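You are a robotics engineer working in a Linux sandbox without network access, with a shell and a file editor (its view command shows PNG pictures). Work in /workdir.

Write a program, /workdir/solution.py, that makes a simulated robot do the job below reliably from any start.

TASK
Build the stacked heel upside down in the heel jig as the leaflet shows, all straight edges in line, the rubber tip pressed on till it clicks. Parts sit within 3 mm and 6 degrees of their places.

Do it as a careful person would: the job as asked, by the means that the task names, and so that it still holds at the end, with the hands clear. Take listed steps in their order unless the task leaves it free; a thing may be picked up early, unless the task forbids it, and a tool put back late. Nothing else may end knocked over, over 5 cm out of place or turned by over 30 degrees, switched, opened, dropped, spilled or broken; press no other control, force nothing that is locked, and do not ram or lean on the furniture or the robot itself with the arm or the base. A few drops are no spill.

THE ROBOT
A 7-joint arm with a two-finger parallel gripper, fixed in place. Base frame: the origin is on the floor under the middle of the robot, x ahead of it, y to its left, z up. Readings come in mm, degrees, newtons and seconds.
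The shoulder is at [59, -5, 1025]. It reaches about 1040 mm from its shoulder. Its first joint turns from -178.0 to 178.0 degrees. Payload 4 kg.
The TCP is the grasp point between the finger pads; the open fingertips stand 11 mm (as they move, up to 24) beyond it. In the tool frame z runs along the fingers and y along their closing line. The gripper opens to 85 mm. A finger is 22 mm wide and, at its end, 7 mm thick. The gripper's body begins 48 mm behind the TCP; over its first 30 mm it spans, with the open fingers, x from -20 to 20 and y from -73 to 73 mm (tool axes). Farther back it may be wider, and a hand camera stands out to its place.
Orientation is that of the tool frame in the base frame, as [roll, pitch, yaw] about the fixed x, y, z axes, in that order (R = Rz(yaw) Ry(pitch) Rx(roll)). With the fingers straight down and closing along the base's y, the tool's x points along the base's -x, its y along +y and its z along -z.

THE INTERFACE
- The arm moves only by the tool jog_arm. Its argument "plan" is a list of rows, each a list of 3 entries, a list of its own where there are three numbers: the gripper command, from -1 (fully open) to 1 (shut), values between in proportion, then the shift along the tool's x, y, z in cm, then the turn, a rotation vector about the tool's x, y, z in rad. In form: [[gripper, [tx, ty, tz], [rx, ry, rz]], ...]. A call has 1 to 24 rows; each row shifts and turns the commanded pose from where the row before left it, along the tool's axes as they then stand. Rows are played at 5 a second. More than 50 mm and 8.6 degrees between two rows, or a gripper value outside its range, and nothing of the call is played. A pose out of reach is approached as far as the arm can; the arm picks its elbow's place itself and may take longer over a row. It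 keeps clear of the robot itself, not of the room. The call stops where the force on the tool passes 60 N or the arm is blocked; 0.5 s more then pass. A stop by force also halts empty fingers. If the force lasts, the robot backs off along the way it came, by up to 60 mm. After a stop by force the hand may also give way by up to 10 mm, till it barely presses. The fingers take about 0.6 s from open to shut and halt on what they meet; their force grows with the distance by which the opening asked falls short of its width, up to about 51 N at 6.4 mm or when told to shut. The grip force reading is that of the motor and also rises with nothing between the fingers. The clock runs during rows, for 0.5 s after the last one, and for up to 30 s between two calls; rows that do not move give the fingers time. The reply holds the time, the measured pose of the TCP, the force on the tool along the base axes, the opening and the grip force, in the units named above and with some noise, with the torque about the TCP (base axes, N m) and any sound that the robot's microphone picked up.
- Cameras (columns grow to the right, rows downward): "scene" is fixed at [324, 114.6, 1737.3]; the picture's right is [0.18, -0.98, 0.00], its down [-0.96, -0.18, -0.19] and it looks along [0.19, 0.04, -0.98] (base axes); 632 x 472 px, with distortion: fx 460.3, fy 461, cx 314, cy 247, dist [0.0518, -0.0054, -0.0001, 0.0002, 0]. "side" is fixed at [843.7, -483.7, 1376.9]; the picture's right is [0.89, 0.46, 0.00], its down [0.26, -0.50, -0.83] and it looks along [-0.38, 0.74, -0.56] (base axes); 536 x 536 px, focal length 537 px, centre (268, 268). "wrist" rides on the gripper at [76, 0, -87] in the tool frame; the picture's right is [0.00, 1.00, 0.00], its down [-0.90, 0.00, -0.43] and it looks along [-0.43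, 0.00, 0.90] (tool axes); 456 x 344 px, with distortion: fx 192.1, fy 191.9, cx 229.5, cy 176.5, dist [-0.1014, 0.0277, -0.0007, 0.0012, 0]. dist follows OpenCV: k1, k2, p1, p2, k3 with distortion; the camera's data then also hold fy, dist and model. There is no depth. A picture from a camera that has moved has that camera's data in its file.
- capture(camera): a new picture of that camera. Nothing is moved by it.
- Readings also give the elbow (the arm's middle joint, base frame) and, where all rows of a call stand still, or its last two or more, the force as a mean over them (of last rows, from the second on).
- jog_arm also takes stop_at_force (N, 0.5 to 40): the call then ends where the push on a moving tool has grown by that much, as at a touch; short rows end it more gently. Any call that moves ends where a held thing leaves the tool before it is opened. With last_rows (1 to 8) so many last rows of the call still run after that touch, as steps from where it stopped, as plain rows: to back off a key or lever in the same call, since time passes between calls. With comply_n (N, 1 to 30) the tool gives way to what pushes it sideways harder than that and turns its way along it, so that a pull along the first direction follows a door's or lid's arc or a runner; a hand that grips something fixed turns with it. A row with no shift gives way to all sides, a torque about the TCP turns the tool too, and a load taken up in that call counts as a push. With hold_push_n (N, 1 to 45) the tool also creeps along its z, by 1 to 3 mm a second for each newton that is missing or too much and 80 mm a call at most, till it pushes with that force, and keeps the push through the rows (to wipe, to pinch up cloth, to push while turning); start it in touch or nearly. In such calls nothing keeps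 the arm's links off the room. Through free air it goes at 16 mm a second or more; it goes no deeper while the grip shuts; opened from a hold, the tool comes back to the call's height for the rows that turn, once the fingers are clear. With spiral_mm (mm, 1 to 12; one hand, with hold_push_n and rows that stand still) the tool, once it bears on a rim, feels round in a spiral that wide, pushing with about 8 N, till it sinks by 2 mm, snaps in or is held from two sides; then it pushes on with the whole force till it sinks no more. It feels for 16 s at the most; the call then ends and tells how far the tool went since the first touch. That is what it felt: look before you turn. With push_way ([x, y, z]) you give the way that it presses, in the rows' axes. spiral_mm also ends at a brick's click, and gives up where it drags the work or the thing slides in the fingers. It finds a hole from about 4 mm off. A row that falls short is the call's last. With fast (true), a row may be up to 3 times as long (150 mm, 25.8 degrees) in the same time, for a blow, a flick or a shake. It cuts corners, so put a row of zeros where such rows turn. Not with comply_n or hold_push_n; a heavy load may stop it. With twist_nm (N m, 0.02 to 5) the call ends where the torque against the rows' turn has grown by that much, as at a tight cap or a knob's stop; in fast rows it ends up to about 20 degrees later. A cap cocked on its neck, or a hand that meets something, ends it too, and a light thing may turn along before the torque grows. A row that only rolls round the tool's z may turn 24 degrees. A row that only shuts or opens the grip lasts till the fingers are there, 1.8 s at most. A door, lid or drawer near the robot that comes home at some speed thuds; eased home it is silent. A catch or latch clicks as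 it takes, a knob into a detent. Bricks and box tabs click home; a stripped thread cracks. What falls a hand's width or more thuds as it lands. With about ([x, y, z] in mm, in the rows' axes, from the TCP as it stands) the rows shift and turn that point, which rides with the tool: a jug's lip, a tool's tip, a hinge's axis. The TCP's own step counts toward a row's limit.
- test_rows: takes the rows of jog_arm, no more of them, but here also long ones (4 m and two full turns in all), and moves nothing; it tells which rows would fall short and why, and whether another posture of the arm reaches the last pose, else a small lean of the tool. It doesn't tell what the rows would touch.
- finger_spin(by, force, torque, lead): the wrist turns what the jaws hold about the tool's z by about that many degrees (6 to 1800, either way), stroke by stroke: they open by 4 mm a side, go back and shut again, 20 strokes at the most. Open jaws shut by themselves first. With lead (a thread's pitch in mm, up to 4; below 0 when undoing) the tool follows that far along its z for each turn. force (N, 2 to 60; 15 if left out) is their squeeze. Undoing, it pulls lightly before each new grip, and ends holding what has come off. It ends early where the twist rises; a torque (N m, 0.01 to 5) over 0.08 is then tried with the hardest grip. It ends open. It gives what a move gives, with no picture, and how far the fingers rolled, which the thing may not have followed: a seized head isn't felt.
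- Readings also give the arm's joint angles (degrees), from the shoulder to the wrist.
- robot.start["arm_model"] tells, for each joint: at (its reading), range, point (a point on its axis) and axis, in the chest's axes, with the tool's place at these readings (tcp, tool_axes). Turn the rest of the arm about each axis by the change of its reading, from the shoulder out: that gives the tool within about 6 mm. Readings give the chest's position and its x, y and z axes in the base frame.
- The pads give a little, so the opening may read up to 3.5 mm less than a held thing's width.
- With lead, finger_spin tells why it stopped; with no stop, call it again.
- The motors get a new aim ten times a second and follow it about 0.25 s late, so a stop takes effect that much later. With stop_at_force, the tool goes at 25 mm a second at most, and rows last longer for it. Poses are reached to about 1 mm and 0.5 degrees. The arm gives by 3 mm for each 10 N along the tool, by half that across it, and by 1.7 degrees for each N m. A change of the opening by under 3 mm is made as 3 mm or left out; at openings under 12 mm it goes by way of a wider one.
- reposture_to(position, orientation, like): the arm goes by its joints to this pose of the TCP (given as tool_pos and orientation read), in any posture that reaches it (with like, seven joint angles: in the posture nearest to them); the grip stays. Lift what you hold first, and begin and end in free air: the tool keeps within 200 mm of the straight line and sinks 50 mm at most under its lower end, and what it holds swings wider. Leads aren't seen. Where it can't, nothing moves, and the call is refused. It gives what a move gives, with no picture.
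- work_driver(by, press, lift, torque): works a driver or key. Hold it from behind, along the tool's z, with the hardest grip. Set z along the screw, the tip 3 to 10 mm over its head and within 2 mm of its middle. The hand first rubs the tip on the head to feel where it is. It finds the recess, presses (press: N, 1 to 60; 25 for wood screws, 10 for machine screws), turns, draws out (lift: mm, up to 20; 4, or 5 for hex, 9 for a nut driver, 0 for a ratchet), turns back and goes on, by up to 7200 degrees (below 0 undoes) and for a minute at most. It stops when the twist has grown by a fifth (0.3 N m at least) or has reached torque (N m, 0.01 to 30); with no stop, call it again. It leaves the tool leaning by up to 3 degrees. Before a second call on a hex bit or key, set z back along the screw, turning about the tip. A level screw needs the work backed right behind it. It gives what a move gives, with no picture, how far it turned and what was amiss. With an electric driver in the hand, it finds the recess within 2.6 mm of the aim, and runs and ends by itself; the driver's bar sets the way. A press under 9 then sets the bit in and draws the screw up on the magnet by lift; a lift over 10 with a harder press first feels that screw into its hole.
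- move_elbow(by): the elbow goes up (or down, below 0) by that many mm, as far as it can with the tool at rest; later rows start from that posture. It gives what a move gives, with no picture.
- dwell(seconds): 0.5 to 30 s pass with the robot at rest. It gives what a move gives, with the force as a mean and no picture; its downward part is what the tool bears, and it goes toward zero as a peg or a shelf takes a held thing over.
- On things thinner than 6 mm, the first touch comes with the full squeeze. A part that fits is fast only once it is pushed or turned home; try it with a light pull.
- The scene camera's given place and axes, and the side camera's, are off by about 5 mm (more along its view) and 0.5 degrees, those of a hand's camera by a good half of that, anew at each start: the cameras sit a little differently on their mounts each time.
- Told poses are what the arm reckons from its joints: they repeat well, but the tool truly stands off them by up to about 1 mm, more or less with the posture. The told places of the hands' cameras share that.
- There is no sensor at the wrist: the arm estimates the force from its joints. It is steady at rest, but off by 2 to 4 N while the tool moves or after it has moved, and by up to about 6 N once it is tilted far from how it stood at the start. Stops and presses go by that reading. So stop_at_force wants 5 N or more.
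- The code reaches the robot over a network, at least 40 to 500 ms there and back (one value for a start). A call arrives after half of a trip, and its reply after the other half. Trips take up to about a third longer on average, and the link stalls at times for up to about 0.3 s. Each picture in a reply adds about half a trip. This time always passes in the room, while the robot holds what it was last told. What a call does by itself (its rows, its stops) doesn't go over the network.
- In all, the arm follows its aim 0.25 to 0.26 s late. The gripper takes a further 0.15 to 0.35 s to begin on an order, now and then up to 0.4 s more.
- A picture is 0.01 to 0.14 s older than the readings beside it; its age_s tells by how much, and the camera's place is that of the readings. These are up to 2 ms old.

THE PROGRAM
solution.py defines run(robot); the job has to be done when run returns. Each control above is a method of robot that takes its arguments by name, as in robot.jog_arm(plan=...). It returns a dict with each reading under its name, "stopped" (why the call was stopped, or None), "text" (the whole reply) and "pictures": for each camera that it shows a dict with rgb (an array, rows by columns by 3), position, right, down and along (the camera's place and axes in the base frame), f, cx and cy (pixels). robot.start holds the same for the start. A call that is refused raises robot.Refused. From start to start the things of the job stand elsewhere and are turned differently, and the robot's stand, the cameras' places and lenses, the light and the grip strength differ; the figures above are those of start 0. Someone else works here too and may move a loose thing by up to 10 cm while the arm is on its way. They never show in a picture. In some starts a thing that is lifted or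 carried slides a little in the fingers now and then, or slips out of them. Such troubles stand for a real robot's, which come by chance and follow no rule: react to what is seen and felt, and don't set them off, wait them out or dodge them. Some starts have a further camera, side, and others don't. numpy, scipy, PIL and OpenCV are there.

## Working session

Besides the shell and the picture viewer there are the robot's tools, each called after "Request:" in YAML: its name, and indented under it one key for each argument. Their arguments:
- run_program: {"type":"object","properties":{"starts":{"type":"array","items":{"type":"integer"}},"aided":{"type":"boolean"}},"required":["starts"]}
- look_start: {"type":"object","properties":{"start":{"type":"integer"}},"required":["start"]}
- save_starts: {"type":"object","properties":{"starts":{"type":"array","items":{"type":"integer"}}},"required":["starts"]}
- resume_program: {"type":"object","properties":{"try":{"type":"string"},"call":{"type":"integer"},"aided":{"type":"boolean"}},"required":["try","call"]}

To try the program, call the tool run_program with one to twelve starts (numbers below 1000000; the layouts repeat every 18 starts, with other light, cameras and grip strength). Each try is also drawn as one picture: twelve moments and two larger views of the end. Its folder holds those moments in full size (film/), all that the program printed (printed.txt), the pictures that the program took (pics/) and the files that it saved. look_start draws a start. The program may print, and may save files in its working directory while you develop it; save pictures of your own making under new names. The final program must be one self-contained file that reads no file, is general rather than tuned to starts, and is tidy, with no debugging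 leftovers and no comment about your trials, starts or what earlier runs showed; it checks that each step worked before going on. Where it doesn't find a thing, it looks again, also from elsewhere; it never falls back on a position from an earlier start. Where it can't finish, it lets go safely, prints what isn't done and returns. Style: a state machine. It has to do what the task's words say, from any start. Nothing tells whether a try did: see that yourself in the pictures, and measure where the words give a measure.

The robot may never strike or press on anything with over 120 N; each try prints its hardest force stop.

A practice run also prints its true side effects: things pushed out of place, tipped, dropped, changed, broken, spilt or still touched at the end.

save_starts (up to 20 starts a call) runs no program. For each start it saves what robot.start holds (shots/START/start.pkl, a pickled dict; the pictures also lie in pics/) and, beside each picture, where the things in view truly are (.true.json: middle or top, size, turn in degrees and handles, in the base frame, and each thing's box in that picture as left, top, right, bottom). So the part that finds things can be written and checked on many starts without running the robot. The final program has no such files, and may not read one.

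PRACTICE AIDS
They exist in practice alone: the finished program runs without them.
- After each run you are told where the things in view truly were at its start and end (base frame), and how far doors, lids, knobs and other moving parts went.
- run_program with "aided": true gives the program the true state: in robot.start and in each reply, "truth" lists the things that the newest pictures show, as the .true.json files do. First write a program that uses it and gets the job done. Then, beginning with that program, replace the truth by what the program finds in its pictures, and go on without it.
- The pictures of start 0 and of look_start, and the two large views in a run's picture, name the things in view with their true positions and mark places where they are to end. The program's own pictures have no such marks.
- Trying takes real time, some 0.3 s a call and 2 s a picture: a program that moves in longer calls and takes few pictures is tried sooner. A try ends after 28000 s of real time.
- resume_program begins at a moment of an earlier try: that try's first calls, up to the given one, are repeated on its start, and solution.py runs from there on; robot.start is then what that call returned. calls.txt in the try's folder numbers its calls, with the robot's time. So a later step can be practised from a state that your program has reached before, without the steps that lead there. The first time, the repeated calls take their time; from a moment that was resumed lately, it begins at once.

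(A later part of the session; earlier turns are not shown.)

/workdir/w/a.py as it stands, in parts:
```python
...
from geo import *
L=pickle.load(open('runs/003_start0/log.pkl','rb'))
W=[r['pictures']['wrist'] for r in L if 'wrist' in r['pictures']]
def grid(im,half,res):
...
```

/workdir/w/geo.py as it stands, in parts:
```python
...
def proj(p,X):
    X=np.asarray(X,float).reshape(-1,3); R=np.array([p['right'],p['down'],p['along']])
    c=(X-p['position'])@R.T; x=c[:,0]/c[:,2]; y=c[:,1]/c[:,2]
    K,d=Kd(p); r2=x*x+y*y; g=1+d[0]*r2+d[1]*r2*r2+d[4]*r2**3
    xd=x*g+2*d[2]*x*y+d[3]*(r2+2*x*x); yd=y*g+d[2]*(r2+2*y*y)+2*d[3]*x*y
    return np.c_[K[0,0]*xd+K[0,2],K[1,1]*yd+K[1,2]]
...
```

View /workdir/w/a.png

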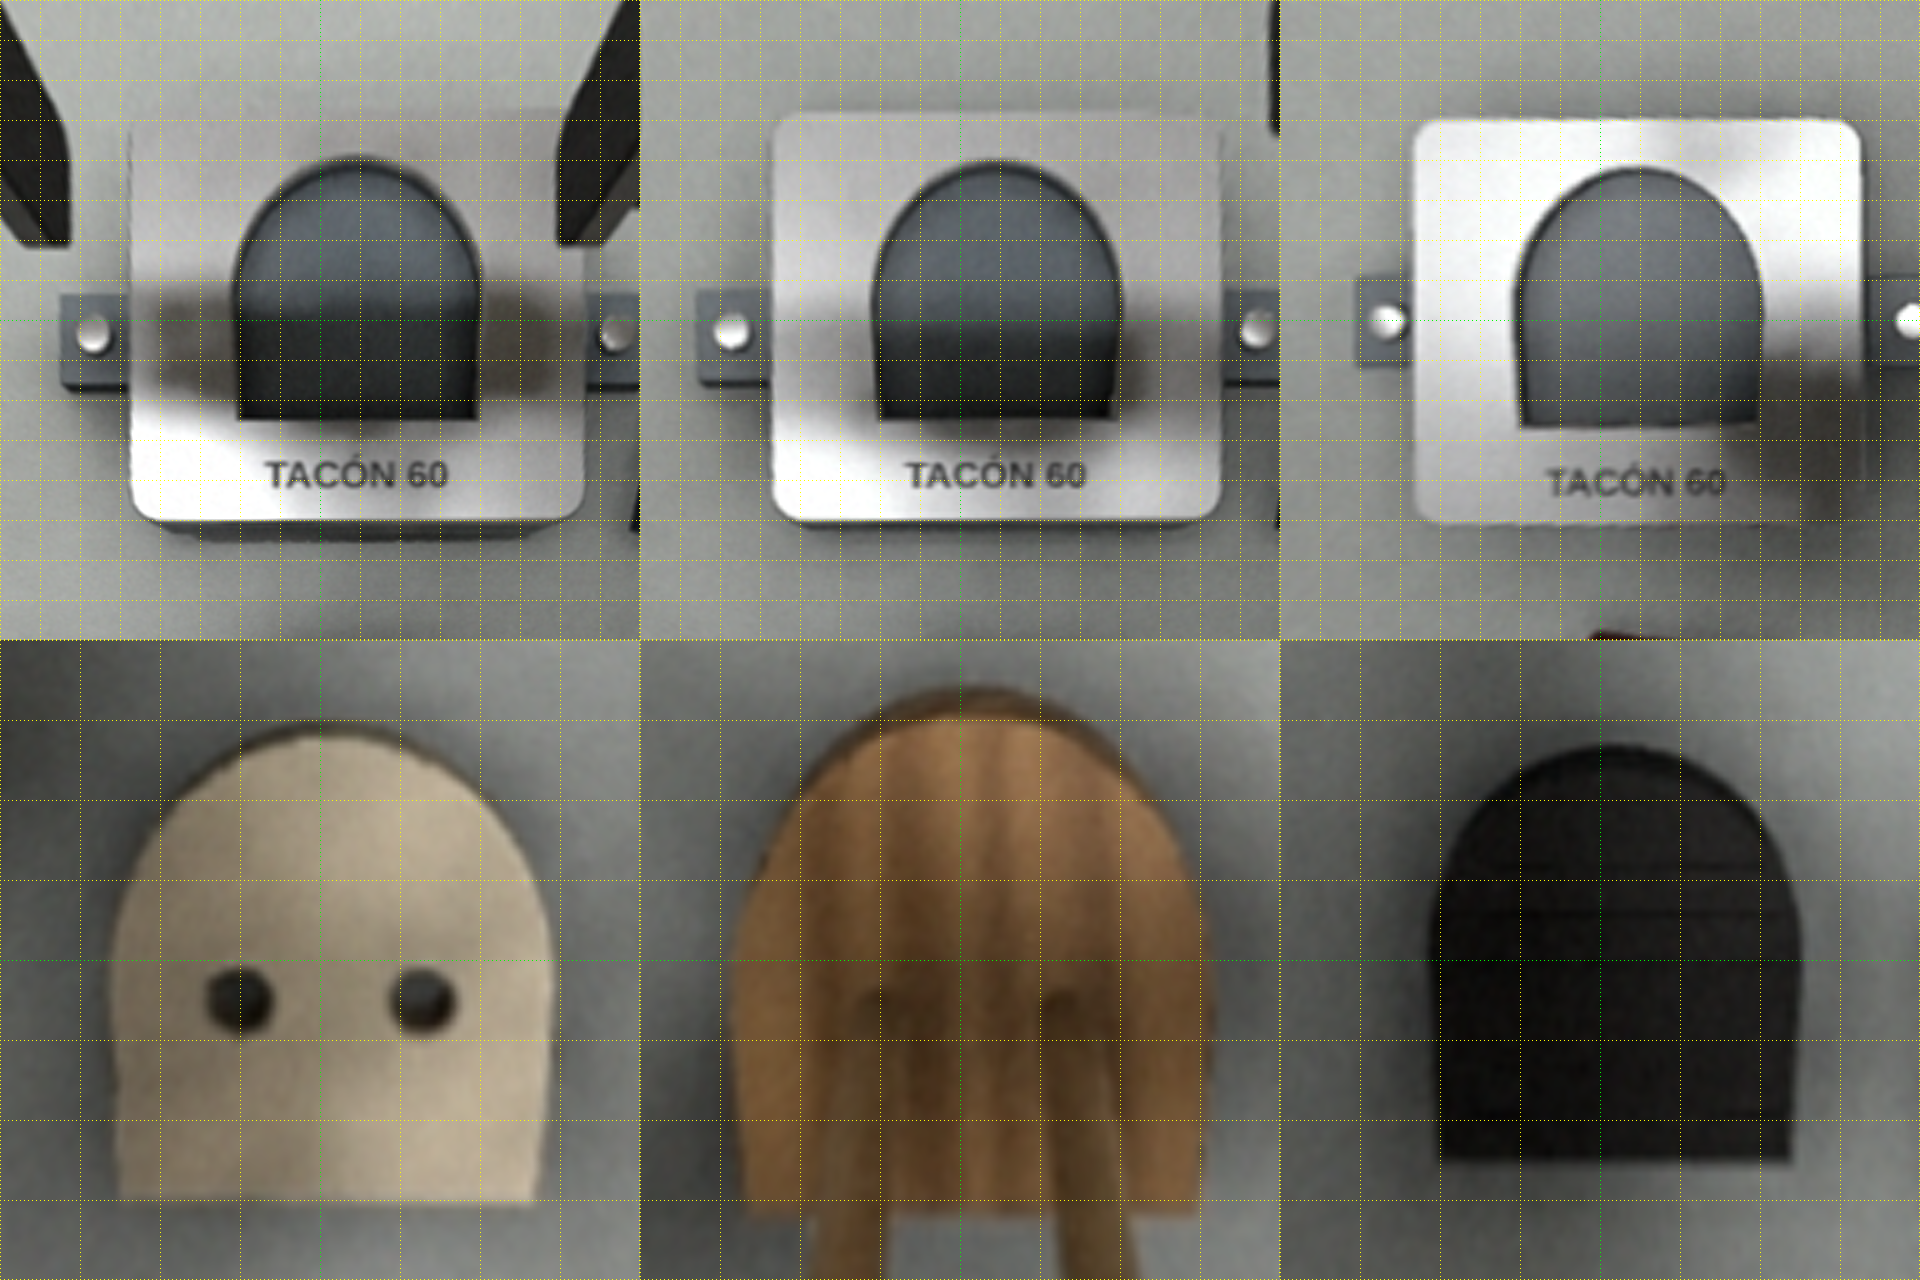

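```bash
cd /workdir; cat > w/ba.py <<'E'
import sys; sys.path.insert(0,'w')
from geo import *
from scipy.optimize import least_squares
from scipy.spatial.transform import Rotation as Rot
from scipy.ndimage import map_coordinates
L=pickle.load(open('runs/003_start0/log.pkl','rb'))
W=[r['pictures']['wrist'] for r in L if 'wrist' in r['pictures']]
W=W[:17]+W[-2:]
def cam(p,c):
    R=np.array([p['right'],p['down'],p['along']]); q=dict(p)
    q['position']=p['position']+R.T@c[:3]; R=Rot.from_rotvec(c[3:6]/100).as_matrix()@R
    q['right'],q['down'],q['along']=R; return q
def D(w,l,a,k,e=0):
    t=np.linspace(.08,.92,12); th=np.linspace(.05,np.pi-.05,30)
    P=np.r_[np.c_[(2*t-1)*a*w/2,0*t],np.c_[w/2*(a+(1-a)*t),k*l*t],np.c_[w/2*np.cos(th),k*l+(1-k)*l*np.sin(th)],np.c_[-w/2*(a+(1-a)*t),k*l*t]]
    N=np.r_[np.c_[0*t,0*t-1],np.c_[0*t+1,0*t],np.c_[np.cos(th),np.sin(th)],np.c_[0*t-1,0*t]]
    return P+e*N,N
def circ(x,y,r):
    th=np.linspace(0,2*np.pi,12,endpoint=False); N=np.c_[np.cos(th),np.sin(th)]; return np.array([x,y])+r*N,N
P0=dict(a=.94,k=.45,hy=24,hx=11,hr=4,bias=0,jw=60,jl=62,ja=.94,jk=.45,jz=756,jx=596,jy=203,jyaw=-45,bw=55,b0=-25,b1=74,sz=752,tz=740,c0=0,c1=0,c2=0,c3=0,c4=0,c5=0)
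parts={56:(770,224,130),54:(448,183,66),52:(539,138,128),50:(581,49,113),48:(665,123,-148),58:(362,278,-5),46:(741,82,45)}
for w,(x,y,t) in parts.items(): P0.update({f'x{w}':x,f'y{w}':y,f't{w}':t})
P0['jx'],P0['jy']=np.array([609,226])+Rot.from_euler('z',-45,degrees=True).apply([9,-24.5,0])[:2]
def model(q):
    out=[]
    def add(P,N,x,y,t,z,mode,name):
        R=Rot.from_euler('z',t,degrees=True); out.append((R.apply(np.c_[P,0*P[:,0]])+[x,y,z],R.apply(np.c_[N,0*N[:,0]]),mode,name))
    for w in parts:
        P,N=D(w,w+2,q['a'],q['k'],q['bias']); o=np.array([0,(w+2)/2]); z=q['sz'] if w==58 else 750 if w==46 else 748
        add(P-o,N,q[f'x{w}'],q[f'y{w}'],q[f't{w}'],z,'out',w)
        if w not in(58,46):
            for s in(-1,1):
                P,N=circ(s*q['hx'],q['hy'],q['hr']); add(P-o,N,q[f'x{w}'],q[f'y{w}'],q[f't{w}'],z,'hole',w)
    P,N=D(q['jw'],q['jl'],q['ja'],q['jk']); add(P,N,q['jx'],q['jy'],q['jyaw'],q['jz'],'hole','pocket')
    t=np.linspace(-1,1,10); P=np.r_[np.c_[45*t,0*t+q['b0']],np.c_[45*t,0*t+q['b1']],np.c_[0*t+q['bw'],25+40*t],np.c_[0*t-q['bw'],25+40*t]]
    N=np.repeat([[0,-1],[0,1],[1,0],[-1,0]],10,0); add(P,N,q['jx'],q['jy'],q['jyaw'],q['jz'],'out','plate')
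    return out
keys=[k for k in P0 if k!='tz']
def flat(q):
    M=model(q); return np.vstack([m[0] for m in M]),np.vstack([m[1] for m in M]),np.concatenate([[m[2]=='hole']*len(m[0]) for m in M]),np.concatenate([[str(m[3])+m[2]]*len(m[0]) for m in M])
def cv(q): return np.array([q[f'c{i}'] for i in range(6)])
q=dict(P0)
for it,rng in enumerate([5,4,3,2,2,2]):
    X,N,H,names=flat(q); obs=[]
    for p in W:
        c=cam(p,cv(q)); uv=proj(c,X); T=np.cross([0,0,1],N); tv=proj(c,X+.1*T)-uv; n=np.c_[tv[:,1],-tv[:,0]]; n/=np.linalg.norm(n,axis=1)[:,None]
        v=c['position']-X; vn=v/np.linalg.norm(v,axis=1)[:,None]
        ok=(vn@c['along']<-.6)&(uv[:,0]>8)&(uv[:,0]<448)&(uv[:,1]>8)&(uv[:,1]<205)&(np.linalg.norm(v,axis=1)<260)&(H|((v*N).sum(1)<0))
        s=np.arange(-rng-1,rng+1.01,.25); S=uv[:,None]+s[None,:,None]*n[:,None]
        im=cv2.GaussianBlur(p['rgb'].astype(np.float32),(0,0),.6)
        pr=np.stack([map_coordinates(im[...,k],[S[...,1],S[...,0]],order=3,mode='nearest') for k in range(3)],-1)
        g=np.linalg.norm(pr[:,8:]-pr[:,:-8],axis=2); s=s[4:-4]; i=np.clip(g.argmax(1),1,len(s)-2); r=np.arange(len(i))
        a,b,d=g[r,i-1],g[r,i],g[r,i+1]; off=s[i]+.25*np.clip(.5*(a-d)/(a-2*b+d-1e-9),-1,1)
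        ok&=b>25
        obs.append((p,np.where(ok)[0],(uv+off[:,None]*n)[ok],n[ok]))
    def res(x,split=False):
        q=dict(zip(keys,x)); X=flat(q)[0]
        r=[((proj(cam(p,cv(q)),X[i])-u)*n).sum(1) for p,i,u,n in obs]
        return r if split else np.concatenate(r+[(x-np.array([P0[k] for k in keys]))*.02])
    s=least_squares(res,[q[k] for k in keys],loss='cauchy',f_scale=.4); q=dict(zip(keys,s.x))
    print(it,len(s.fun),np.median(abs(s.fun)))
print({k:round(float(v),3) for k,v in q.items()})
for (p,i,u,n),r in zip(obs,res(s.x,True)):
    if len(r): print(len(r),np.round(np.median(abs(r)),2),np.round(np.linalg.lstsq(n[abs(r)<1],r[abs(r)<1],rcond=None)[0],2))
pickle.dump(q,open('w/q0.pkl','wb'))
E
time python3 w/ba.py
cat > solution.py <<'E'
import numpy as np, pickle
def run(robot):
    def j(plan,**k):
        r=robot.jog_arm(plan=plan,**k); d=robot.dwell(seconds=0.5); print(plan[0],len(plan),r['tool_pos'],r['orientation'],'|',d['tool_pos'],d['orientation'],d['contact_force'],d['time']); return d
    Z=[0,0,0]
    j([[-1,[-2,2,1],[0,0,-.1]]]*10)
    for i in range(4): j([[-1,Z,Z]])
    for i in range(8): j([[-1,[.02,0,0],Z]])
    for i in range(8): j([[-1,[0,.03,0],Z]])
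    for i in range(8): j([[-1,[0,0,.1],Z]])
    for i in range(8): j([[-1,[0,0,.5],Z]])
    for i in range(4): j([[-1,[0,0,-.5],Z]]*3,stop_at_force=8)
    for i in range(4): j([[-1,[0,0,.2],Z]]*6,stop_at_force=8)
    for i in range(6): j([[-1,Z,[0,0,.004]]])
    print(robot.test_rows(plan=[[-1,[0,0,5],[0,0,3]],[-1,[60,0,5],Z]]))
    r=robot.reposture_to(position=[600,200,900],orientation=[180,0,-100]); print(r['text'])
    for i in range(3): j([[-1,Z,Z]])
E
```

```text
0 2542 0.2165830521065309
1 2630 0.20571681380056234
2 2626 0.19834873821944315
3 2617 0.19542587600726122
4 2617 0.19605656204704025
5 2617 0.196243799764014
{'a': 0.941, 'k': 0.488, 'hy': 24.139, 'hx': 11.045, 'hr': 4.019, 'bias': -0.053, 'jw': 61.359, 'jl': 63.139, 'ja': 0.937, 'jk': 0.436, 'jz': 757.08, 'jx': 598.031, 'jy': 201.666, 'jyaw': -45.053, 'bw': 54.274, 'b0': -23.723, 'b1': 74.549, 'sz': 754.626, 'c0': -0.694, 'c1': 0.344, 'c2': 4.487, 'c3': -0.233, 'c4': 0.045, 'c5': -0.247, 'x56': 771.625, 'y56': 224.755, 't56': 130.446, 'x54': 449.136, 'y54': 183.06, 't54': 65.896, 'x52': 539.742, 'y52': 138.352, 't52': 127.636, 'x50': 582.337, 'y50': 49.83, 't50': 113.264, 'x48': 666.156, 'y48': 122.949, 't48': -147.733, 'x58': 362.314, 'y58': 278.839, 't58': -5.031, 'x46': 741.555, 'y46': 82.761, 't46': 44.56}
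195 0.32 [ 0.34 -0.09]
214 0.16 [-0.01 -0.1 ]
172 0.24 [0.15 0.22]
282 0.21 [ 0.04 -0.16]
266 0.17 [-0.18  0.02]
142 0.15 [ 0.07 -0.11]
165 0.23 [-0.04  0.19]
89 0.17 [0.02 0.05]
188 0.17 [0.01 0.07]
166 0.17 [-0.15  0.04]
97 0.17 [-0.05  0.21]
67 0.17 [-0.16  0.17]
24 0.3 [ 0.11 -0.18]
104 0.14 [0.06 0.11]
34 0.33 [-0.18 -0.18]
12 0.54 [-0.5   0.03]
226 0.21 [-0.03  0.03]
129 0.38 [-0.01 -0.19]
real	0m7.470s
user	0m11.711s
sys	0m0.156s
```

Request:
run_program:
  starts: [0]
  aided: true

```text
start 0: the program ran to its end; ended at 109 s after 110 calls; force stops 0; side effects: none; picture: runs/004_start0/film.png
truly, at the start (base frame, mm): heel seat middle [362.0, 278.0, 769.0], turned -5.0 degrees; heel lift middle [770.0, 224.0, 744.0], turned 130.0 degrees; heel lift middle [448.0, 183.0, 744.0], turned 66.0 degrees; heel lift middle [539.0, 138.0, 744.0], turned 128.0 degrees; heel lift middle [581.0, 49.0, 744.0], turned 113.0 degrees; heel lift middle [665.0, 123.0, 744.0], turned -148.0 degrees; rubber heel tip middle [741.0, 82.0, 745.0], turned 45.0 degrees
truly, at the end (base frame, mm): heel seat middle [362.0, 278.0, 769.0], turned -5.0 degrees; heel lift middle [770.0, 224.0, 744.0], turned 130.0 degrees; heel lift middle [448.0, 183.0, 744.0], turned 66.0 degrees; heel lift middle [539.0, 138.0, 744.0], turned 128.0 degrees; heel lift middle [581.0, 49.0, 744.0], turned 113.0 degrees; heel lift middle [665.0, 123.0, 744.0], turned -148.0 degrees; rubber heel tip middle [741.0, 82.0, 745.0], turned 45.0 degrees; leaflet middle [777.0, 432.0, 873.0], turned -43.0 degrees; letter s type middle [353.0, 453.0, 752.0], turned -40.0 degrees; letter t type middle [311.0, 410.0, 752.0], turned -35.0 degrees; letter r type middle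 [396.0, 495.0, 752.0], turned 131.0 degrees; thumb nut middle [410.0, 566.0, 747.0], turned -135.0 degrees; letter u type middle [311.0, 495.0, 752.0], turned -130.0 degrees; letter a type middle [269.0, 453.0, 752.0], turned 135.0 degrees; letter e type middle [353.0, 537.0, 752.0], turned 45.0 degrees
23.4] | [566.6, 7.8, 844.6] [-179.8, 0.0, -123.4] [-0.5, 0.6, 0.9] 97.5
[-1, [0, 0, 0], [0, 0, 0.004]] 1 [567.5, 7.7, 844.4] [-179.8, 0.0, -123.9] | [567.4, 7.7, 844.4] [-179.8, 0.0, -123.9] [-0.5, 0.8, 0.7] 99.3
[-1, [0, 0, 0], [0, 0, 0.004]] 1 [567.4, 7.7, 844.4] [-179.8, 0.0, -123.9] | [567.4, 7.7, 844.4] [-179.8, 0.0, -123.9] [-0.5, 0.9, 0.7] 101.2
{'stopped': None, 'text': 'would fall short: row 1, 2 (row 1: joint 7 at its end (1 is at the shoulder); short by 19.0 mm and 65.0 degrees; no clear posture reaches the last pose from here)', 'would fall short': 'row 1, 2 (row 1: joint 7 at its end (1 is at the shoulder); short by 19.0 mm and 65.0 degrees; no clear posture reaches the last pose from here)', 'truth': [{'name': 'heel seat', 'centre': [362.0, 278.0, 769.0], 'size': [58.0, 60.0, 58.0], 'yaw': -5.0, 'tilt': 0, 'foot_top_z': [740.0, 798.0]}, {'name': 'heel lift', 'centre': [770.0, 224.0, 744.0], 'size': [56.0, 58.0, 8.0], 'yaw': 130.0, 'tilt': 0, 'foot_top_z': [740.0, 748.0]}, {'name': 'heel lift', 'centre': [448.0, 183.0, 744.0], 'size': [54.0, 56.0, 8.0], 'yaw': 66.0, 'tilt': 0, 'foot_top_z': [740.0, 748.0]}, {'name': 'heel lift', 'centre': [539.0, 138.0, 744.0], 'size': [52.0, 54.0, 8.0], 'yaw': 128.0, 'tilt': 0, 'foot_top_z': [740.0, 748.0]}, {'name': 'heel lift', 'centre': [581.0, 49.0, 744.0], 'size': [50.0, 52.0, 8.0], 'yaw': 113.0, 'tilt': 0, 'foot_top_z': [740.0, 748.0]}, {'name': 'heel lift', 'centre': [665.0, 123.0, 744.0], 'size': [48.0, 50.0, 8.0],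 'yaw': -148.0, 'tilt': 0, 'foot_top_z': [740.0, 748.0]}, {'name': 'rubber heel tip', 'centre': [741.0, 82.0, 745.0], 'size': [46.0, 48.0, 10.0], 'yaw': 45.0, 'tilt': 0, 'foot_top_z': [740.0, 750.0]}], 'pictures': {}}
time: 103.1
tool_pos: [599.9, 200.4, 899.8]
orientation: [179.9, -0.1, -100.1]
contact_force: [0.5, -0.6, -0.9]
moment: [0.06, 0.13, 0.16]
opening: 85.3
grasp_force: 0.2
joint angles: [24.2, 43.0, 7.7, 70.1, -5.7, 67.3, -116.5]
elbow: [325.0, 113.0, 1332.0]
chest position: [-0.0, 0.1, 1024.8]
chest axes: [[1.0, 0.0001, 0.0], [-0.0001, 1.0, 0.0], [0.0, 0.0, 1.0]]
[-1, [0, 0, 0], [0, 0, 0]] 1 [600.0, 200.1, 900.0] [179.9, 0.0, -100.2] | [600.0, 200.1, 899.9] [179.9, 0.0, -100.2] [0.4, -0.6, -0.8] 104.9
[-1, [0, 0, 0], [0, 0, 0]] 1 [600.0, 200.1, 899.9] [179.9, 0.0, -100.2] | [600.0, 200.1, 899.9] [179.9, 0.0, -100.2] [0.4, -0.6, -0.8] 106.7
[-1, [0, 0, 0], [0, 0, 0]] 1 [600.0, 200.1, 899.9] [179.9, 0.0, -100.2] | [600.0, 200.0, 899.9] [179.9, 0.0, -100.2] [0.4, -0.5, -0.8] 108.6
```

```bash
cd /workdir; cat runs/004*/printed.txt | cut -c1-700
```

```text
[-1, [-2, 2, 1], [0, 0, -0.1]] 10 [569.4, 8.8, 880.2] [-179.8, -0.1, -122.8] | [569.6, 8.3, 880.7] [-179.8, 0.0, -122.9] [-0.6, 0.2, 0.1] 3.6
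[-1, [0, 0, 0], [0, 0, 0]] 1 [569.5, 8.3, 880.6] [-179.8, 0.0, -122.9] | [569.5, 8.3, 880.6] [-179.8, 0.0, -122.9] [-0.6, 0.3, 0.1] 5.5
[-1, [0, 0, 0], [0, 0, 0]] 1 [569.5, 8.3, 880.6] [-179.8, 0.0, -122.9] | [569.5, 8.3, 880.6] [-179.8, 0.0, -122.9] [-0.6, 0.2, 0.1] 7.3
[-1, [0, 0, 0], [0, 0, 0]] 1 [569.5, 8.3, 880.6] [-179.8, 0.0, -122.9] | [569.5, 8.3, 880.6] [-179.8, 0.0, -122.9] [-0.5, 0.2, 0.1] 9.1
[-1, [0, 0, 0], [0, 0, 0]] 1 [569.5, 8.3, 880.6] [-179.8, 0.0, -122.9] | [569.5, 8.3, 880.6] [-179.8, 0.0, -122.9] [-0.5, 0.2, 0.1] 11.0
[-1, [0.02, 0, 0], [0, 0, 0]] 1 [569.6, 8.3, 880.6] [-179.8, 0.0, -122.9] | [569.5, 8.3, 880.6] [-179.8, 0.0, -122.9] [-0.6, 0.2, 0.2] 12.8
[-1, [0.02, 0, 0], [0, 0, 0]] 1 [569.5, 8.3, 880.6] [-179.8, 0.0, -122.9] | [569.5, 8.3, 880.6] [-179.8, 0.0, -122.9] [-0.6, 0.1, 0.2] 14.6
[-1, [0.02, 0, 0], [0, 0, 0]] 1 [569.7, 7.2, 880.6] [-179.8, 0.0, -122.9] | [569.6, 7.3, 880.5] [-179.8, 0.0, -122.9] [-0.9, 0.3, 0.0] 16.5
[-1, [0.02, 0, 0], [0, 0, 0]] 1 [569.6, 7.3, 880.5] [-179.8, 0.0, -122.9] | [569.6, 7.3, 880.5] [-179.8, 0.0, -122.9] [-0.8, 0.3, 0.1] 18.3
[-1, [0.02, 0, 0], [0, 0, 0]] 1 [569.6, 7.3, 880.5] [-179.8, 0.0, -122.9] | [569.6, 7.3, 880.5] [-179.8, 0.0, -122.9] [-0.9, 0.3, 0.1] 20.1
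[-1, [0.02, 0, 0], [0, 0, 0]] 1 [568.9, 7.2, 880.6] [-179.8, 0.0, -122.9] | [569.1, 7.3, 880.3] [-179.8, 0.0, -122.9] [-0.8, 0.3, 0.5] 22.0
[-1, [0.02, 0, 0], [0, 0, 0]] 1 [569.1, 7.3, 880.4] [-179.8, 0.0, -122.9] | [569.1, 7.3, 880.4] [-179.8, 0.0, -122.9] [-0.8, 0.3, 0.6] 23.8
[-1, [0.02, 0, 0], [0, 0, 0]] 1 [569.1, 7.3, 880.4] [-179.8, 0.0, -122.9] | [569.1, 7.3, 880.4] [-179.8, 0.0, -122.9] [-0.8, 0.3, 0.6] 25.6
[-1, [0, 0.03, 0], [0, 0, 0]] 1 [569.1, 7.3, 880.4] [-179.8, 0.0, -122.9] | [569.1, 7.3, 880.4] [-179.8, 0.0, -122.9] [-0.9, 0.3, 0.6] 27.5
[-1, [0, 0.03, 0], [0, 0, 0]] 1 [568.1, 7.3, 880.4] [-179.8, 0.0, -122.9] | [568.2, 7.3, 880.4] [-179.8, 0.0, -122.9] [-0.6, 0.3, 1.0] 29.3
[-1, [0, 0.03, 0], [0, 0, 0]] 1 [568.2, 7.3, 880.4] [-179.8, 0.0, -122.9] | [568.2, 7.3, 880.4] [-179.8, 0.0, -122.9] [-0.6, 0.4, 1.0] 31.2
[-1, [0, 0.03, 0], [0, 0, 0]] 1 [568.2, 7.3, 880.4] [-179.8, 0.0, -122.9] | [568.2, 7.3, 880.4] [-179.8, 0.0, -122.9] [-0.7, 0.4, 0.9] 33.0
[-1, [0, 0.03, 0], [0, 0, 0]] 1 [568.2, 7.3, 880.4] [-179.8, 0.0, -122.9] | [568.2, 7.3, 880.4] [-179.8, 0.0, -122.9] [-0.6, 0.3, 1.0] 34.9
[-1, [0, 0.03, 0], [0, 0, 0]] 1 [566.9, 8.0, 880.5] [-179.8, 0.0, -122.9] | [567.0, 7.9, 880.5] [-179.8, 0.0, -122.9] [-0.7, 0.3, 0.9] 36.7
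[-1, [0, 0.03, 0], [0, 0, 0]] 1 [567.0, 7.9, 880.5] [-179.8, 0.0, -122.9] | [567.0, 7.9, 880.5] [-179.8, 0.0, -122.9] [-0.6, 0.2, 0.9] 38.5
[-1, [0, 0.03, 0], [0, 0, 0]] 1 [567.0, 7.9, 880.5] [-179.8, 0.0, -122.9] | [567.0, 7.9, 880.5] [-179.8, 0.0, -122.9] [-0.7, 0.2, 0.9] 40.4
[-1, [0, 0, 0.1], [0, 0, 0]] 1 [567.0, 7.8, 879.3] [-179.9, 0.0, -122.9] | [567.1, 7.8, 879.4] [-179.8, 0.0, -122.9] [-0.6, 0.3, 0.9] 42.2
[-1, [0, 0, 0.1], [0, 0, 0]] 1 [566.9, 8.0, 878.3] [-179.8, 0.0, -122.9] | [566.9, 8.0, 878.4] [-179.8, 0.0, -122.9] [-0.7, 0.6, 1.4] 44.0
[-1, [0, 0, 0.1], [0, 0, 0]] 1 [566.9, 7.7, 877.2] [-179.8, 0.0, -122.9] | [566.9, 7.7, 877.3] [-179.8, 0.0, -122.9] [-0.8, 0.7, 1.5] 45.9
[-1, [0, 0, 0.1], [0, 0, 0]] 1 [567.2, 8.0, 876.3] [-179.8, 0.0, -122.9] | [567.2, 8.0, 876.4] [-179.8, 0.0, -122.9] [-0.6, 0.3, 1.2] 47.7
[-1, [0, 0, 0.1], [0, 0, 0]] 1 [567.0, 7.9, 875.5] [-179.8, 0.0, -122.9] | [567.0, 8.0, 875.6] [-179.8, 0.0, -122.9] [-0.7, -0.1, 0.9] 49.5
[-1, [0, 0, 0.1], [0, 0, 0]] 1 [566.9, 7.9, 874.4] [-179.8, 0.0, -122.9] | [566.9, 8.0, 874.5] [-179.8, 0.0, -122.9] [-0.8, -0.3, 1.1] 51.4
[-1, [0, 0, 0.1], [0, 0, 0]] 1 [566.9, 7.9, 873.6] [-179.8, 0.0, -122.9] | [567.0, 8.0, 873.7] [-179.8, 0.0, -122.9] [-0.7, -0.4, 0.7] 53.2
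[-1, [0, 0, 0.1], [0, 0, 0]] 1 [566.9, 8.2, 872.4] [-179.9, 0.0, -122.9] | [567.0, 8.2, 872.5] [-179.8, 0.0, -122.9] [-0.7, -0.8, 0.9] 55.1
[-1, [0, 0, 0.5], [0, 0, 0]] 1 [567.2, 7.8, 866.7] [-179.9, 0.0, -122.9] | [567.3, 7.8, 867.2] [-179.8, 0.0, -122.9] [-0.4, -1.1, 0.9] 56.9
[-1, [0, 0, 0.5], [0, 0, 0]] 1 [566.6, 7.7, 862.5] [-179.8, 0.0, -122.8] | [566.6, 7.7, 863.0] [-179.8, 0.0, -122.9] [0.0, -0.8, 1.6] 58.7
[-1, [0, 0, 0.5], [0, 0, 0]] 1 [567.1, 8.0, 856.6] [-179.9, 0.0, -122.9] | [567.3, 8.0, 857.0] [-179.8, 0.0, -122.9] [-0.2, 0.0, 1.6] 60.6
[-1, [0, 0, 0.5], [0, 0, 0]] 1 [567.5, 7.8, 852.6] [-179.8, 0.0, -122.9] | [567.5, 7.8, 852.8] [-179.8, 0.0, -122.9] [-0.4, 0.1, 1.1] 62.4
[-1, [0, 0, 0.5], [0, 0, 0]] 1 [566.9, 7.7, 847.5] [-179.9, 0.0, -122.9] | [567.1, 7.7, 847.4] [-179.8, 0.0, -122.9] [-0.3, 0.5, 0.7] 64.3
[-1, [0, 0, 0.5], [0, 0, 0]] 1 [566.9, 7.8, 842.0] [-179.9, 0.0, -122.9] | [567.1, 7.7, 842.4] [-179.8, 0.0, -122.9] [-0.4, -0.2, 0.6] 66.1
[-1, [0, 0, 0.5], [0, 0, 0]] 1 [566.5, 7.7, 837.4] [-179.9, 0.0, -122.9] | [566.6, 7.7, 837.5] [-179.8, 0.0, -122.9] [-0.7, 0.0, 0.6] 68.0
[-1, [0, 0, 0.5], [0, 0, 0]] 1 [567.0, 7.6, 832.7] [-179.9, 0.0, -122.9] | [567.1, 7.5, 832.8] [-179.8, 0.0, -122.9] [-0.5, -0.7, 0.4] 69.8
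[-1, [0, 0, -0.5], [0, 0, 0]] 3 [567.1, 7.7, 847.3] [-179.8, 0.0, -122.9] | [567.1, 7.8, 847.2] [-179.8, 0.0, -122.9] [0.3, -0.8, -0.8] 72.1
[-1, [0, 0, -0.5], [0, 0, 0]] 3 [567.2, 7.4, 863.3] [-179.8, 0.0, -122.9] | [566.9, 7.6, 862.7] [-179.8, 0.0, -122.9] [-0.3, 0.2, -0.2] 74.3
[-1, [0, 0, -0.5], [0, 0, 0]] 3 [567.2, 8.1, 877.7] [-179.8, 0.0, -122.9] | [567.0, 8.2, 877.6] [-179.8, 0.0, -122.9] [-0.2, 0.6, -0.4] 76.6
[-1, [0, 0, -0.5], [0, 0, 0]] 3 [566.8, 7.9, 892.1] [-179.8, 0.0, -122.9] | [566.7, 7.9, 892.1] [-179.8, 0.0, -122.9] [-0.3, 0.8, -0.1] 78.8
[-1, [0, 0, 0.2], [0, 0, 0]] 6 [566.6, 7.8, 880.2] [-179.9, 0.0, -122.9] | [566.6, 7.8, 880.3] [-179.8, 0.0, -122.9] [-0.6, 0.9, 0.5] 81.6
[-1, [0, 0, 0.2], [0, 0, 0]] 6 [566.9, 7.8, 868.1] [-179.9, 0.0, -122.9] | [567.1, 7.7, 868.6] [-179.8, 0.0, -122.9] [-1.0, -0.5, 0.8] 84.5
[-1, [0, 0, 0.2], [0, 0, 0]] 6 [566.7, 7.8, 856.2] [-179.9, 0.0, -122.9] | [566.8, 7.9, 856.4] [-179.8, 0.0, -122.9] [0.1, 1.2, 1.5] 87.3
[-1, [0, 0, 0.2], [0, 0, 0]] 6 [566.3, 7.8, 844.2] [-179.9, 0.0, -122.9] | [566.7, 7.8, 844.6] [-179.8, 0.0, -122.9] [-0.5, 1.0, 0.6] 90.2
[-1, [0, 0, 0], [0, 0, 0.004]] 1 [566.6, 7.8, 844.5] [-179.8, 0.0, -122.9] | [566.6, 7.8, 844.5] [-179.8, 0.0, -122.9] [-0.6, 1.1, 0.6] 92.0
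[-1, [0, 0, 0], [0, 0, 0.004]] 1 [566.7, 7.6, 844.6] [-179.8, 0.0, -123.4] | [566.6, 7.8, 844.6] [-179.8, 0.0, -123.4] [-0.5, 0.6, 0.9] 93.8
[-1, [0, 0, 0], [0, 0, 0.004]] 1 [566.6, 7.8, 844.6] [-179.8, 0.0, -123.4] | [566.6, 7.8, 844.6] [-179.8, 0.0, -123.4] [-0.5, 0.7, 0.9] 95.7
[-1, [0, 0, 0], [0, 0, 0.004]] 1 [566.6, 7.8, 844.6] [-179.8, 0.0, -123.4] | [566.6, 7.8, 844.6] [-179.8, 0.0, -123.4] [-0.5, 0.6, 0.9] 97.5
[-1, [0, 0, 0], [0, 0, 0.004]] 1 [567.5, 7.7, 844.4] [-179.8, 0.0, -123.9] | [567.4, 7.7, 844.4] [-179.8, 0.0, -123.9] [-0.5, 0.8, 0.7] 99.3
[-1, [0, 0, 0], [0, 0, 0.004]] 1 [567.4, 7.7, 844.4] [-179.8, 0.0, -123.9] | [567.4, 7.7, 844.4] [-179.8, 0.0, -123.9] [-0.5, 0.9, 0.7] 101.2
{'stopped': None, 'text': 'would fall short: row 1, 2 (row 1: joint 7 at its end (1 is at the shoulder); short by 19.0 mm and 65.0 degrees; no clear posture reaches the last pose from here)', 'would fall short': 'row 1, 2 (row 1: joint 7 at its end (1 is at the shoulder); short by 19.0 mm and 65.0 degrees; no clear posture reaches the last pose from here)', 'truth': [{'name': 'heel seat', 'centre': [362.0, 278.0, 769.0], 'size': [58.0, 60.0, 58.0], 'yaw': -5.0, 'tilt': 0, 'foot_top_z': [740.0, 798.0]}, {'name': 'heel lift', 'centre': [770.0, 224.0, 744.0], 'size': [56.0, 58.0, 8.0], 'yaw': 130.0, 'tilt': 0, 'foot_top_z': [740.0, 748.0]}, {'name': 'heel lift', 'centre': [448.0, 183.0, 744.0],
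time: 103.1
tool_pos: [599.9, 200.4, 899.8]
orientation: [179.9, -0.1, -100.1]
contact_force: [0.5, -0.6, -0.9]
moment: [0.06, 0.13, 0.16]
opening: 85.3
grasp_force: 0.2
joint angles: [24.2, 43.0, 7.7, 70.1, -5.7, 67.3, -116.5]
elbow: [325.0, 113.0, 1332.0]
chest position: [-0.0, 0.1, 1024.8]
chest axes: [[1.0, 0.0001, 0.0], [-0.0001, 1.0, 0.0], [0.0, 0.0, 1.0]]
[-1, [0, 0, 0], [0, 0, 0]] 1 [600.0, 200.1, 900.0] [179.9, 0.0, -100.2] | [600.0, 200.1, 899.9] [179.9, 0.0, -100.2] [0.4, -0.6, -0.8] 104.9
[-1, [0, 0, 0], [0, 0, 0]] 1 [600.0, 200.1, 899.9] [179.9, 0.0, -100.2] | [600.0, 200.1, 899.9] [179.9, 0.0, -100.2] [0.4, -0.6, -0.8] 106.7
[-1, [0, 0, 0], [0, 0, 0]] 1 [600.0, 200.1, 899.9] [179.9, 0.0, -100.2] | [600.0, 200.0, 899.9] [179.9, 0.0, -100.2] [0.4, -0.5, -0.8] 108.6
```

```bash
cd /workdir; cat > w/exlib.py <<'E'
import numpy as np, pickle
from scipy.spatial.transform import Rotation as Rot
def down(yaw): return Rot.from_euler('xyz',[180,0,yaw],degrees=True).as_matrix()
def ext(w): return np.sqrt(57.5**2-(w/2-5.5)**2)-33
def gcmd(w): return 1-2*w/85
class A:
    def __init__(s,robot,yaw,g=-1):
        s.rb=robot; s.r=robot.start; s.yaw=yaw; s.g=g; s.log=[]; s.sync()
    def sync(s):
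        s.p=np.array(s.r['tool_pos']); s.R=Rot.from_euler('xyz',s.r['orientation'],degrees=True).as_matrix()
    def show(s,tag):
        r=s.r; print(tag,r['tool_pos'],r['orientation'],'F',r['contact_force'],'M',r['moment'],'o',r['opening'],r['grasp_force'],'t',r['time'],r['stopped'],{k:v for k,v in r.items() if k not in('tool_pos','orientation','contact_force','moment','opening','grasp_force','time','stopped','text','truth','pictures','joint angles','elbow','chest position','chest axes')})
    def move(s,p,yaw=None,step=40,**k):
        yaw=s.yaw if yaw is None else yaw; p=np.array(p,float)
        n=int(max(1,np.ceil(np.linalg.norm(p-s.p)/step),np.ceil(abs(yaw-s.yaw)/8))); rows=[];Rc=s.R
        for i in range(n):
            Rn=down(s.yaw+(yaw-s.yaw)*(i+1)/n)
            rows.append([s.g,list(Rc.T@(p-s.p)/n/10),list(Rot.from_matrix(Rc.T@Rn).as_rotvec())]); Rc=Rn
        s.p=p; s.R=Rc; s.yaw=yaw
        for i in range(0,n,24):
            s.r=s.rb.jog_arm(plan=rows[i:i+24],**k)
            if s.r['stopped']: s.sync(); break
        s.show(f'move {p.round(1)}')
    def grip(s,g):
        s.g=g; s.r=s.rb.jog_arm(plan=[[g,[0,0,0],[0,0,0]]]); s.show('grip')
    def dwell(s): s.r=s.rb.dwell(seconds=.5); s.show('dwell')
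    def cap(s,tag,c='wrist'):
        s.r=s.rb.dwell(seconds=.5); r=s.rb.capture(camera=c); r['state']=s.r; r['tag']=tag; s.log.append(r); pickle.dump(s.log,open('log.pkl','wb'))
        print('cap',tag,[(t['size'][0],t['centre'],t['yaw'],t['tilt']) for t in r.get('truth',[]) if 'heel' in t['name'] and np.hypot(*(np.array(t['centre'][:2])-s.p[:2]))<40])
E
cp w/exlib.py solution.py; cat >> solution.py <<'E'
def run(robot):
    a=A(robot,-180.)
    parts={58:(362.3,278.8,-5,90),56:(771.6,224.7,130.4,-270),54:(449.1,183.1,65.9,-90),52:(539.7,138.4,127.6,-90),50:(582.3,49.8,113.3,0),48:(666.2,123,-147.7,90),46:(741.5,82.8,44.6,-90)}
    u=lambda t:np.array([np.cos(np.radians(t)),np.sin(np.radians(t))])
    J=np.array([598.0,201.7])+1.5*u(45)
    a.move([530,220,900],-100)
    for w in (85,56,0):
        a.grip(gcmd(w)); a.move([470,290,775],-45); a.move([470,290,745],step=2,stop_at_force=6); a.dwell(); print('ext',ext(w)); a.move([470,290,790]); a.dwell()
    a.move([470,290,880])
    top=751
    for w,(x,y,t,rel) in parts.items():
        print('====',w); l=w+2; wid=w if rel%180 else l; off=(.47*l if rel%180 else .5*l)
        g=np.array([x,y])+(off-l/2)*u(t+90); yaw=t+rel
        a.g=gcmd(wid+10); a.move([*(g-76*u(yaw)),880],yaw); a.move([*(g-76*u(yaw)),815]); a.cap(f'nadir{w}')
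        a.move([*g,830]); z=740+ext(wid)+(7 if w==58 else 1.2)
        a.move([*g,z+10],step=20); a.move([*g,z],step=3,stop_at_force=8); a.cap(f'pre{w}'); a.grip(1); a.cap(f'held{w}')
        a.move([*g,870],step=20); a.cap(f'up{w}')
        py=(-45+rel+135)%360-135; T=J+off*u(45)
        a.move([*T,870],py); a.cap(f'high{w}')
        zz=(757 if w==58 else 812)+z-740+5
        a.move([*T,zz],step=15); a.cap(f'low{w}')
        a.move([*T,top+z-740-5],step=2.5,stop_at_force=8); a.cap(f'down{w}')
        top=a.r['tool_pos'][2]-(z-740)+(14 if w==58 else 8); print('top',top)
        a.grip(gcmd(wid+10)); a.move([*T,860],step=20); a.cap(f'after{w}')
        a.move([*(T-76*u(py)),860]); a.cap(f'afternadir{w}')
    a.g=1; T=J+24*u(45); a.move([*T,860]); a.move([*T,top+24.3-5],step=2.5,stop_at_force=8); a.dwell()
    for i in range(8):
        a.move(a.p-[0,0,2]); 
    a.move([*T,880]); a.cap('end'); a.cap('endside','side')
E
```

```text
(no output)
```

Request:
run_program:
  starts: [0]
  aided: true

```text
start 0: the program crashed; ended at 150 s after 127 calls; force stops 0; side effects: none; picture: runs/005_start0/film.png
truly, at the start (base frame, mm): heel seat middle [362.0, 278.0, 769.0], turned -5.0 degrees; heel lift middle [770.0, 224.0, 744.0], turned 130.0 degrees; heel lift middle [448.0, 183.0, 744.0], turned 66.0 degrees; heel lift middle [539.0, 138.0, 744.0], turned 128.0 degrees; heel lift middle [581.0, 49.0, 744.0], turned 113.0 degrees; heel lift middle [665.0, 123.0, 744.0], turned -148.0 degrees; rubber heel tip middle [741.0, 82.0, 745.0], turned 45.0 degrees
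truly, at the end (base frame, mm): heel seat middle [620.0, 224.0, 781.0], turned -45.0 degrees; heel lift middle [721.0, 274.0, 744.0], turned 129.0 degrees; heel lift middle [448.0, 183.0, 744.0], turned 66.0 degrees; heel lift middle [539.0, 138.0, 744.0], turned 128.0 degrees; heel lift middle [581.0, 49.0, 744.0], turned 113.0 degrees; heel lift middle [665.0, 123.0, 744.0], turned -148.0 degrees; rubber heel tip middle [741.0, 82.0, 745.0], turned 45.0 degrees
-45.0, 0)]
move [671.4 275.1 860. ] [663.7, 97.8, 850.0] [-179.6, 0.0, -73.4] F [-0.6, 0.0, 0.2] M [-0.08, -0.11, 0.13] o 64.4 0.1 t 134.5 None {"joints allow a turn about the tool's z of": [120.0, -290.0]}
cap afternadir54 []
==== 52
move [480.8  93.  880. ] [733.2, -155.8, 869.3] [179.5, -0.6, 99.2] F [-0.1, 0.8, 0.6] M [-0.11, 0.05, 0.22] o 61.2 0.0 t 140.7 None {"joints allow a turn about the tool's z of": [290.0, -70.0]}
move [480.8  93.  815. ] [733.8, -155.7, 804.3] [179.6, -0.4, 99.0] F [-0.8, -0.7, 0.6] M [-0.01, -0.11, 0.22] o 61.2 0.0 t 141.7 None {"joints allow a turn about the tool's z of": [300.0, -80.0]}
cap nadir52 []
move [541.  139.4 830. ] [721.7, -81.7, 820.4] [179.5, -0.2, 99.0] F [-1.3, -0.3, 0.0] M [-0.03, -0.08, 0.12] o 61.2 0.0 t 143.8 None {"joints allow a turn about the tool's z of": [300.0, -90.0]}
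move [541.  139.4 771.9] [721.4, -80.0, 761.4] [179.6, -0.5, 99.0] F [0.1, 0.0, 1.9] M [0.0, 0.1, 0.26] o 61.2 0.0 t 145.0 None {"joints allow a turn about the tool's z of": [300.0, -90.0]}
move [541.  139.4 761.9] [721.3, -80.5, 758.2] [179.7, -0.5, 99.0] F [0.0, -0.2, 3.0] M [-0.11, 0.19, 0.15] o 61.5 0.9 t 146.6 stopped in row 4: the force on the tool changed by as much as was asked; the commanded pose now lies on the row's line, as far along as the tool got {"joints allow a turn about the tool's z of": [300.0, -90.0], 'stopped in row 4': "the force on the tool changed by as much as was asked; the commanded pose now lies on the row's line, as far along as the tool got"}
cap pre52 []
grip [722.5, -81.2, 763.4] [179.7, -0.1, 99.2] F [-1.5, 0.1, 9.4] M [-0.26, 0.17, 0.04] o 0.0 40.7 t 149.1 None {'mean force': [-1.63, -0.12, 7.6], "joints allow a turn about the tool's z of": [300.0, -90.0]}
cap held52 []
Traceback (most recent call last):
  File "solution.py", line 46, in run
    a.move([*g,870],step=20); a.cap(f'up{w}')
    ~~~~~~^^^^^^^^^^^^^^^^^^
  File "solution.py", line 21, in move
    s.r=s.rb.jog_arm(plan=rows[i:i+24],**k)
        ~~~~~~~~~~~~^^^^^^^^^^^^^^^^^^^^^^^
Refused: row 1 steps farther than a row can; nothing moved
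```

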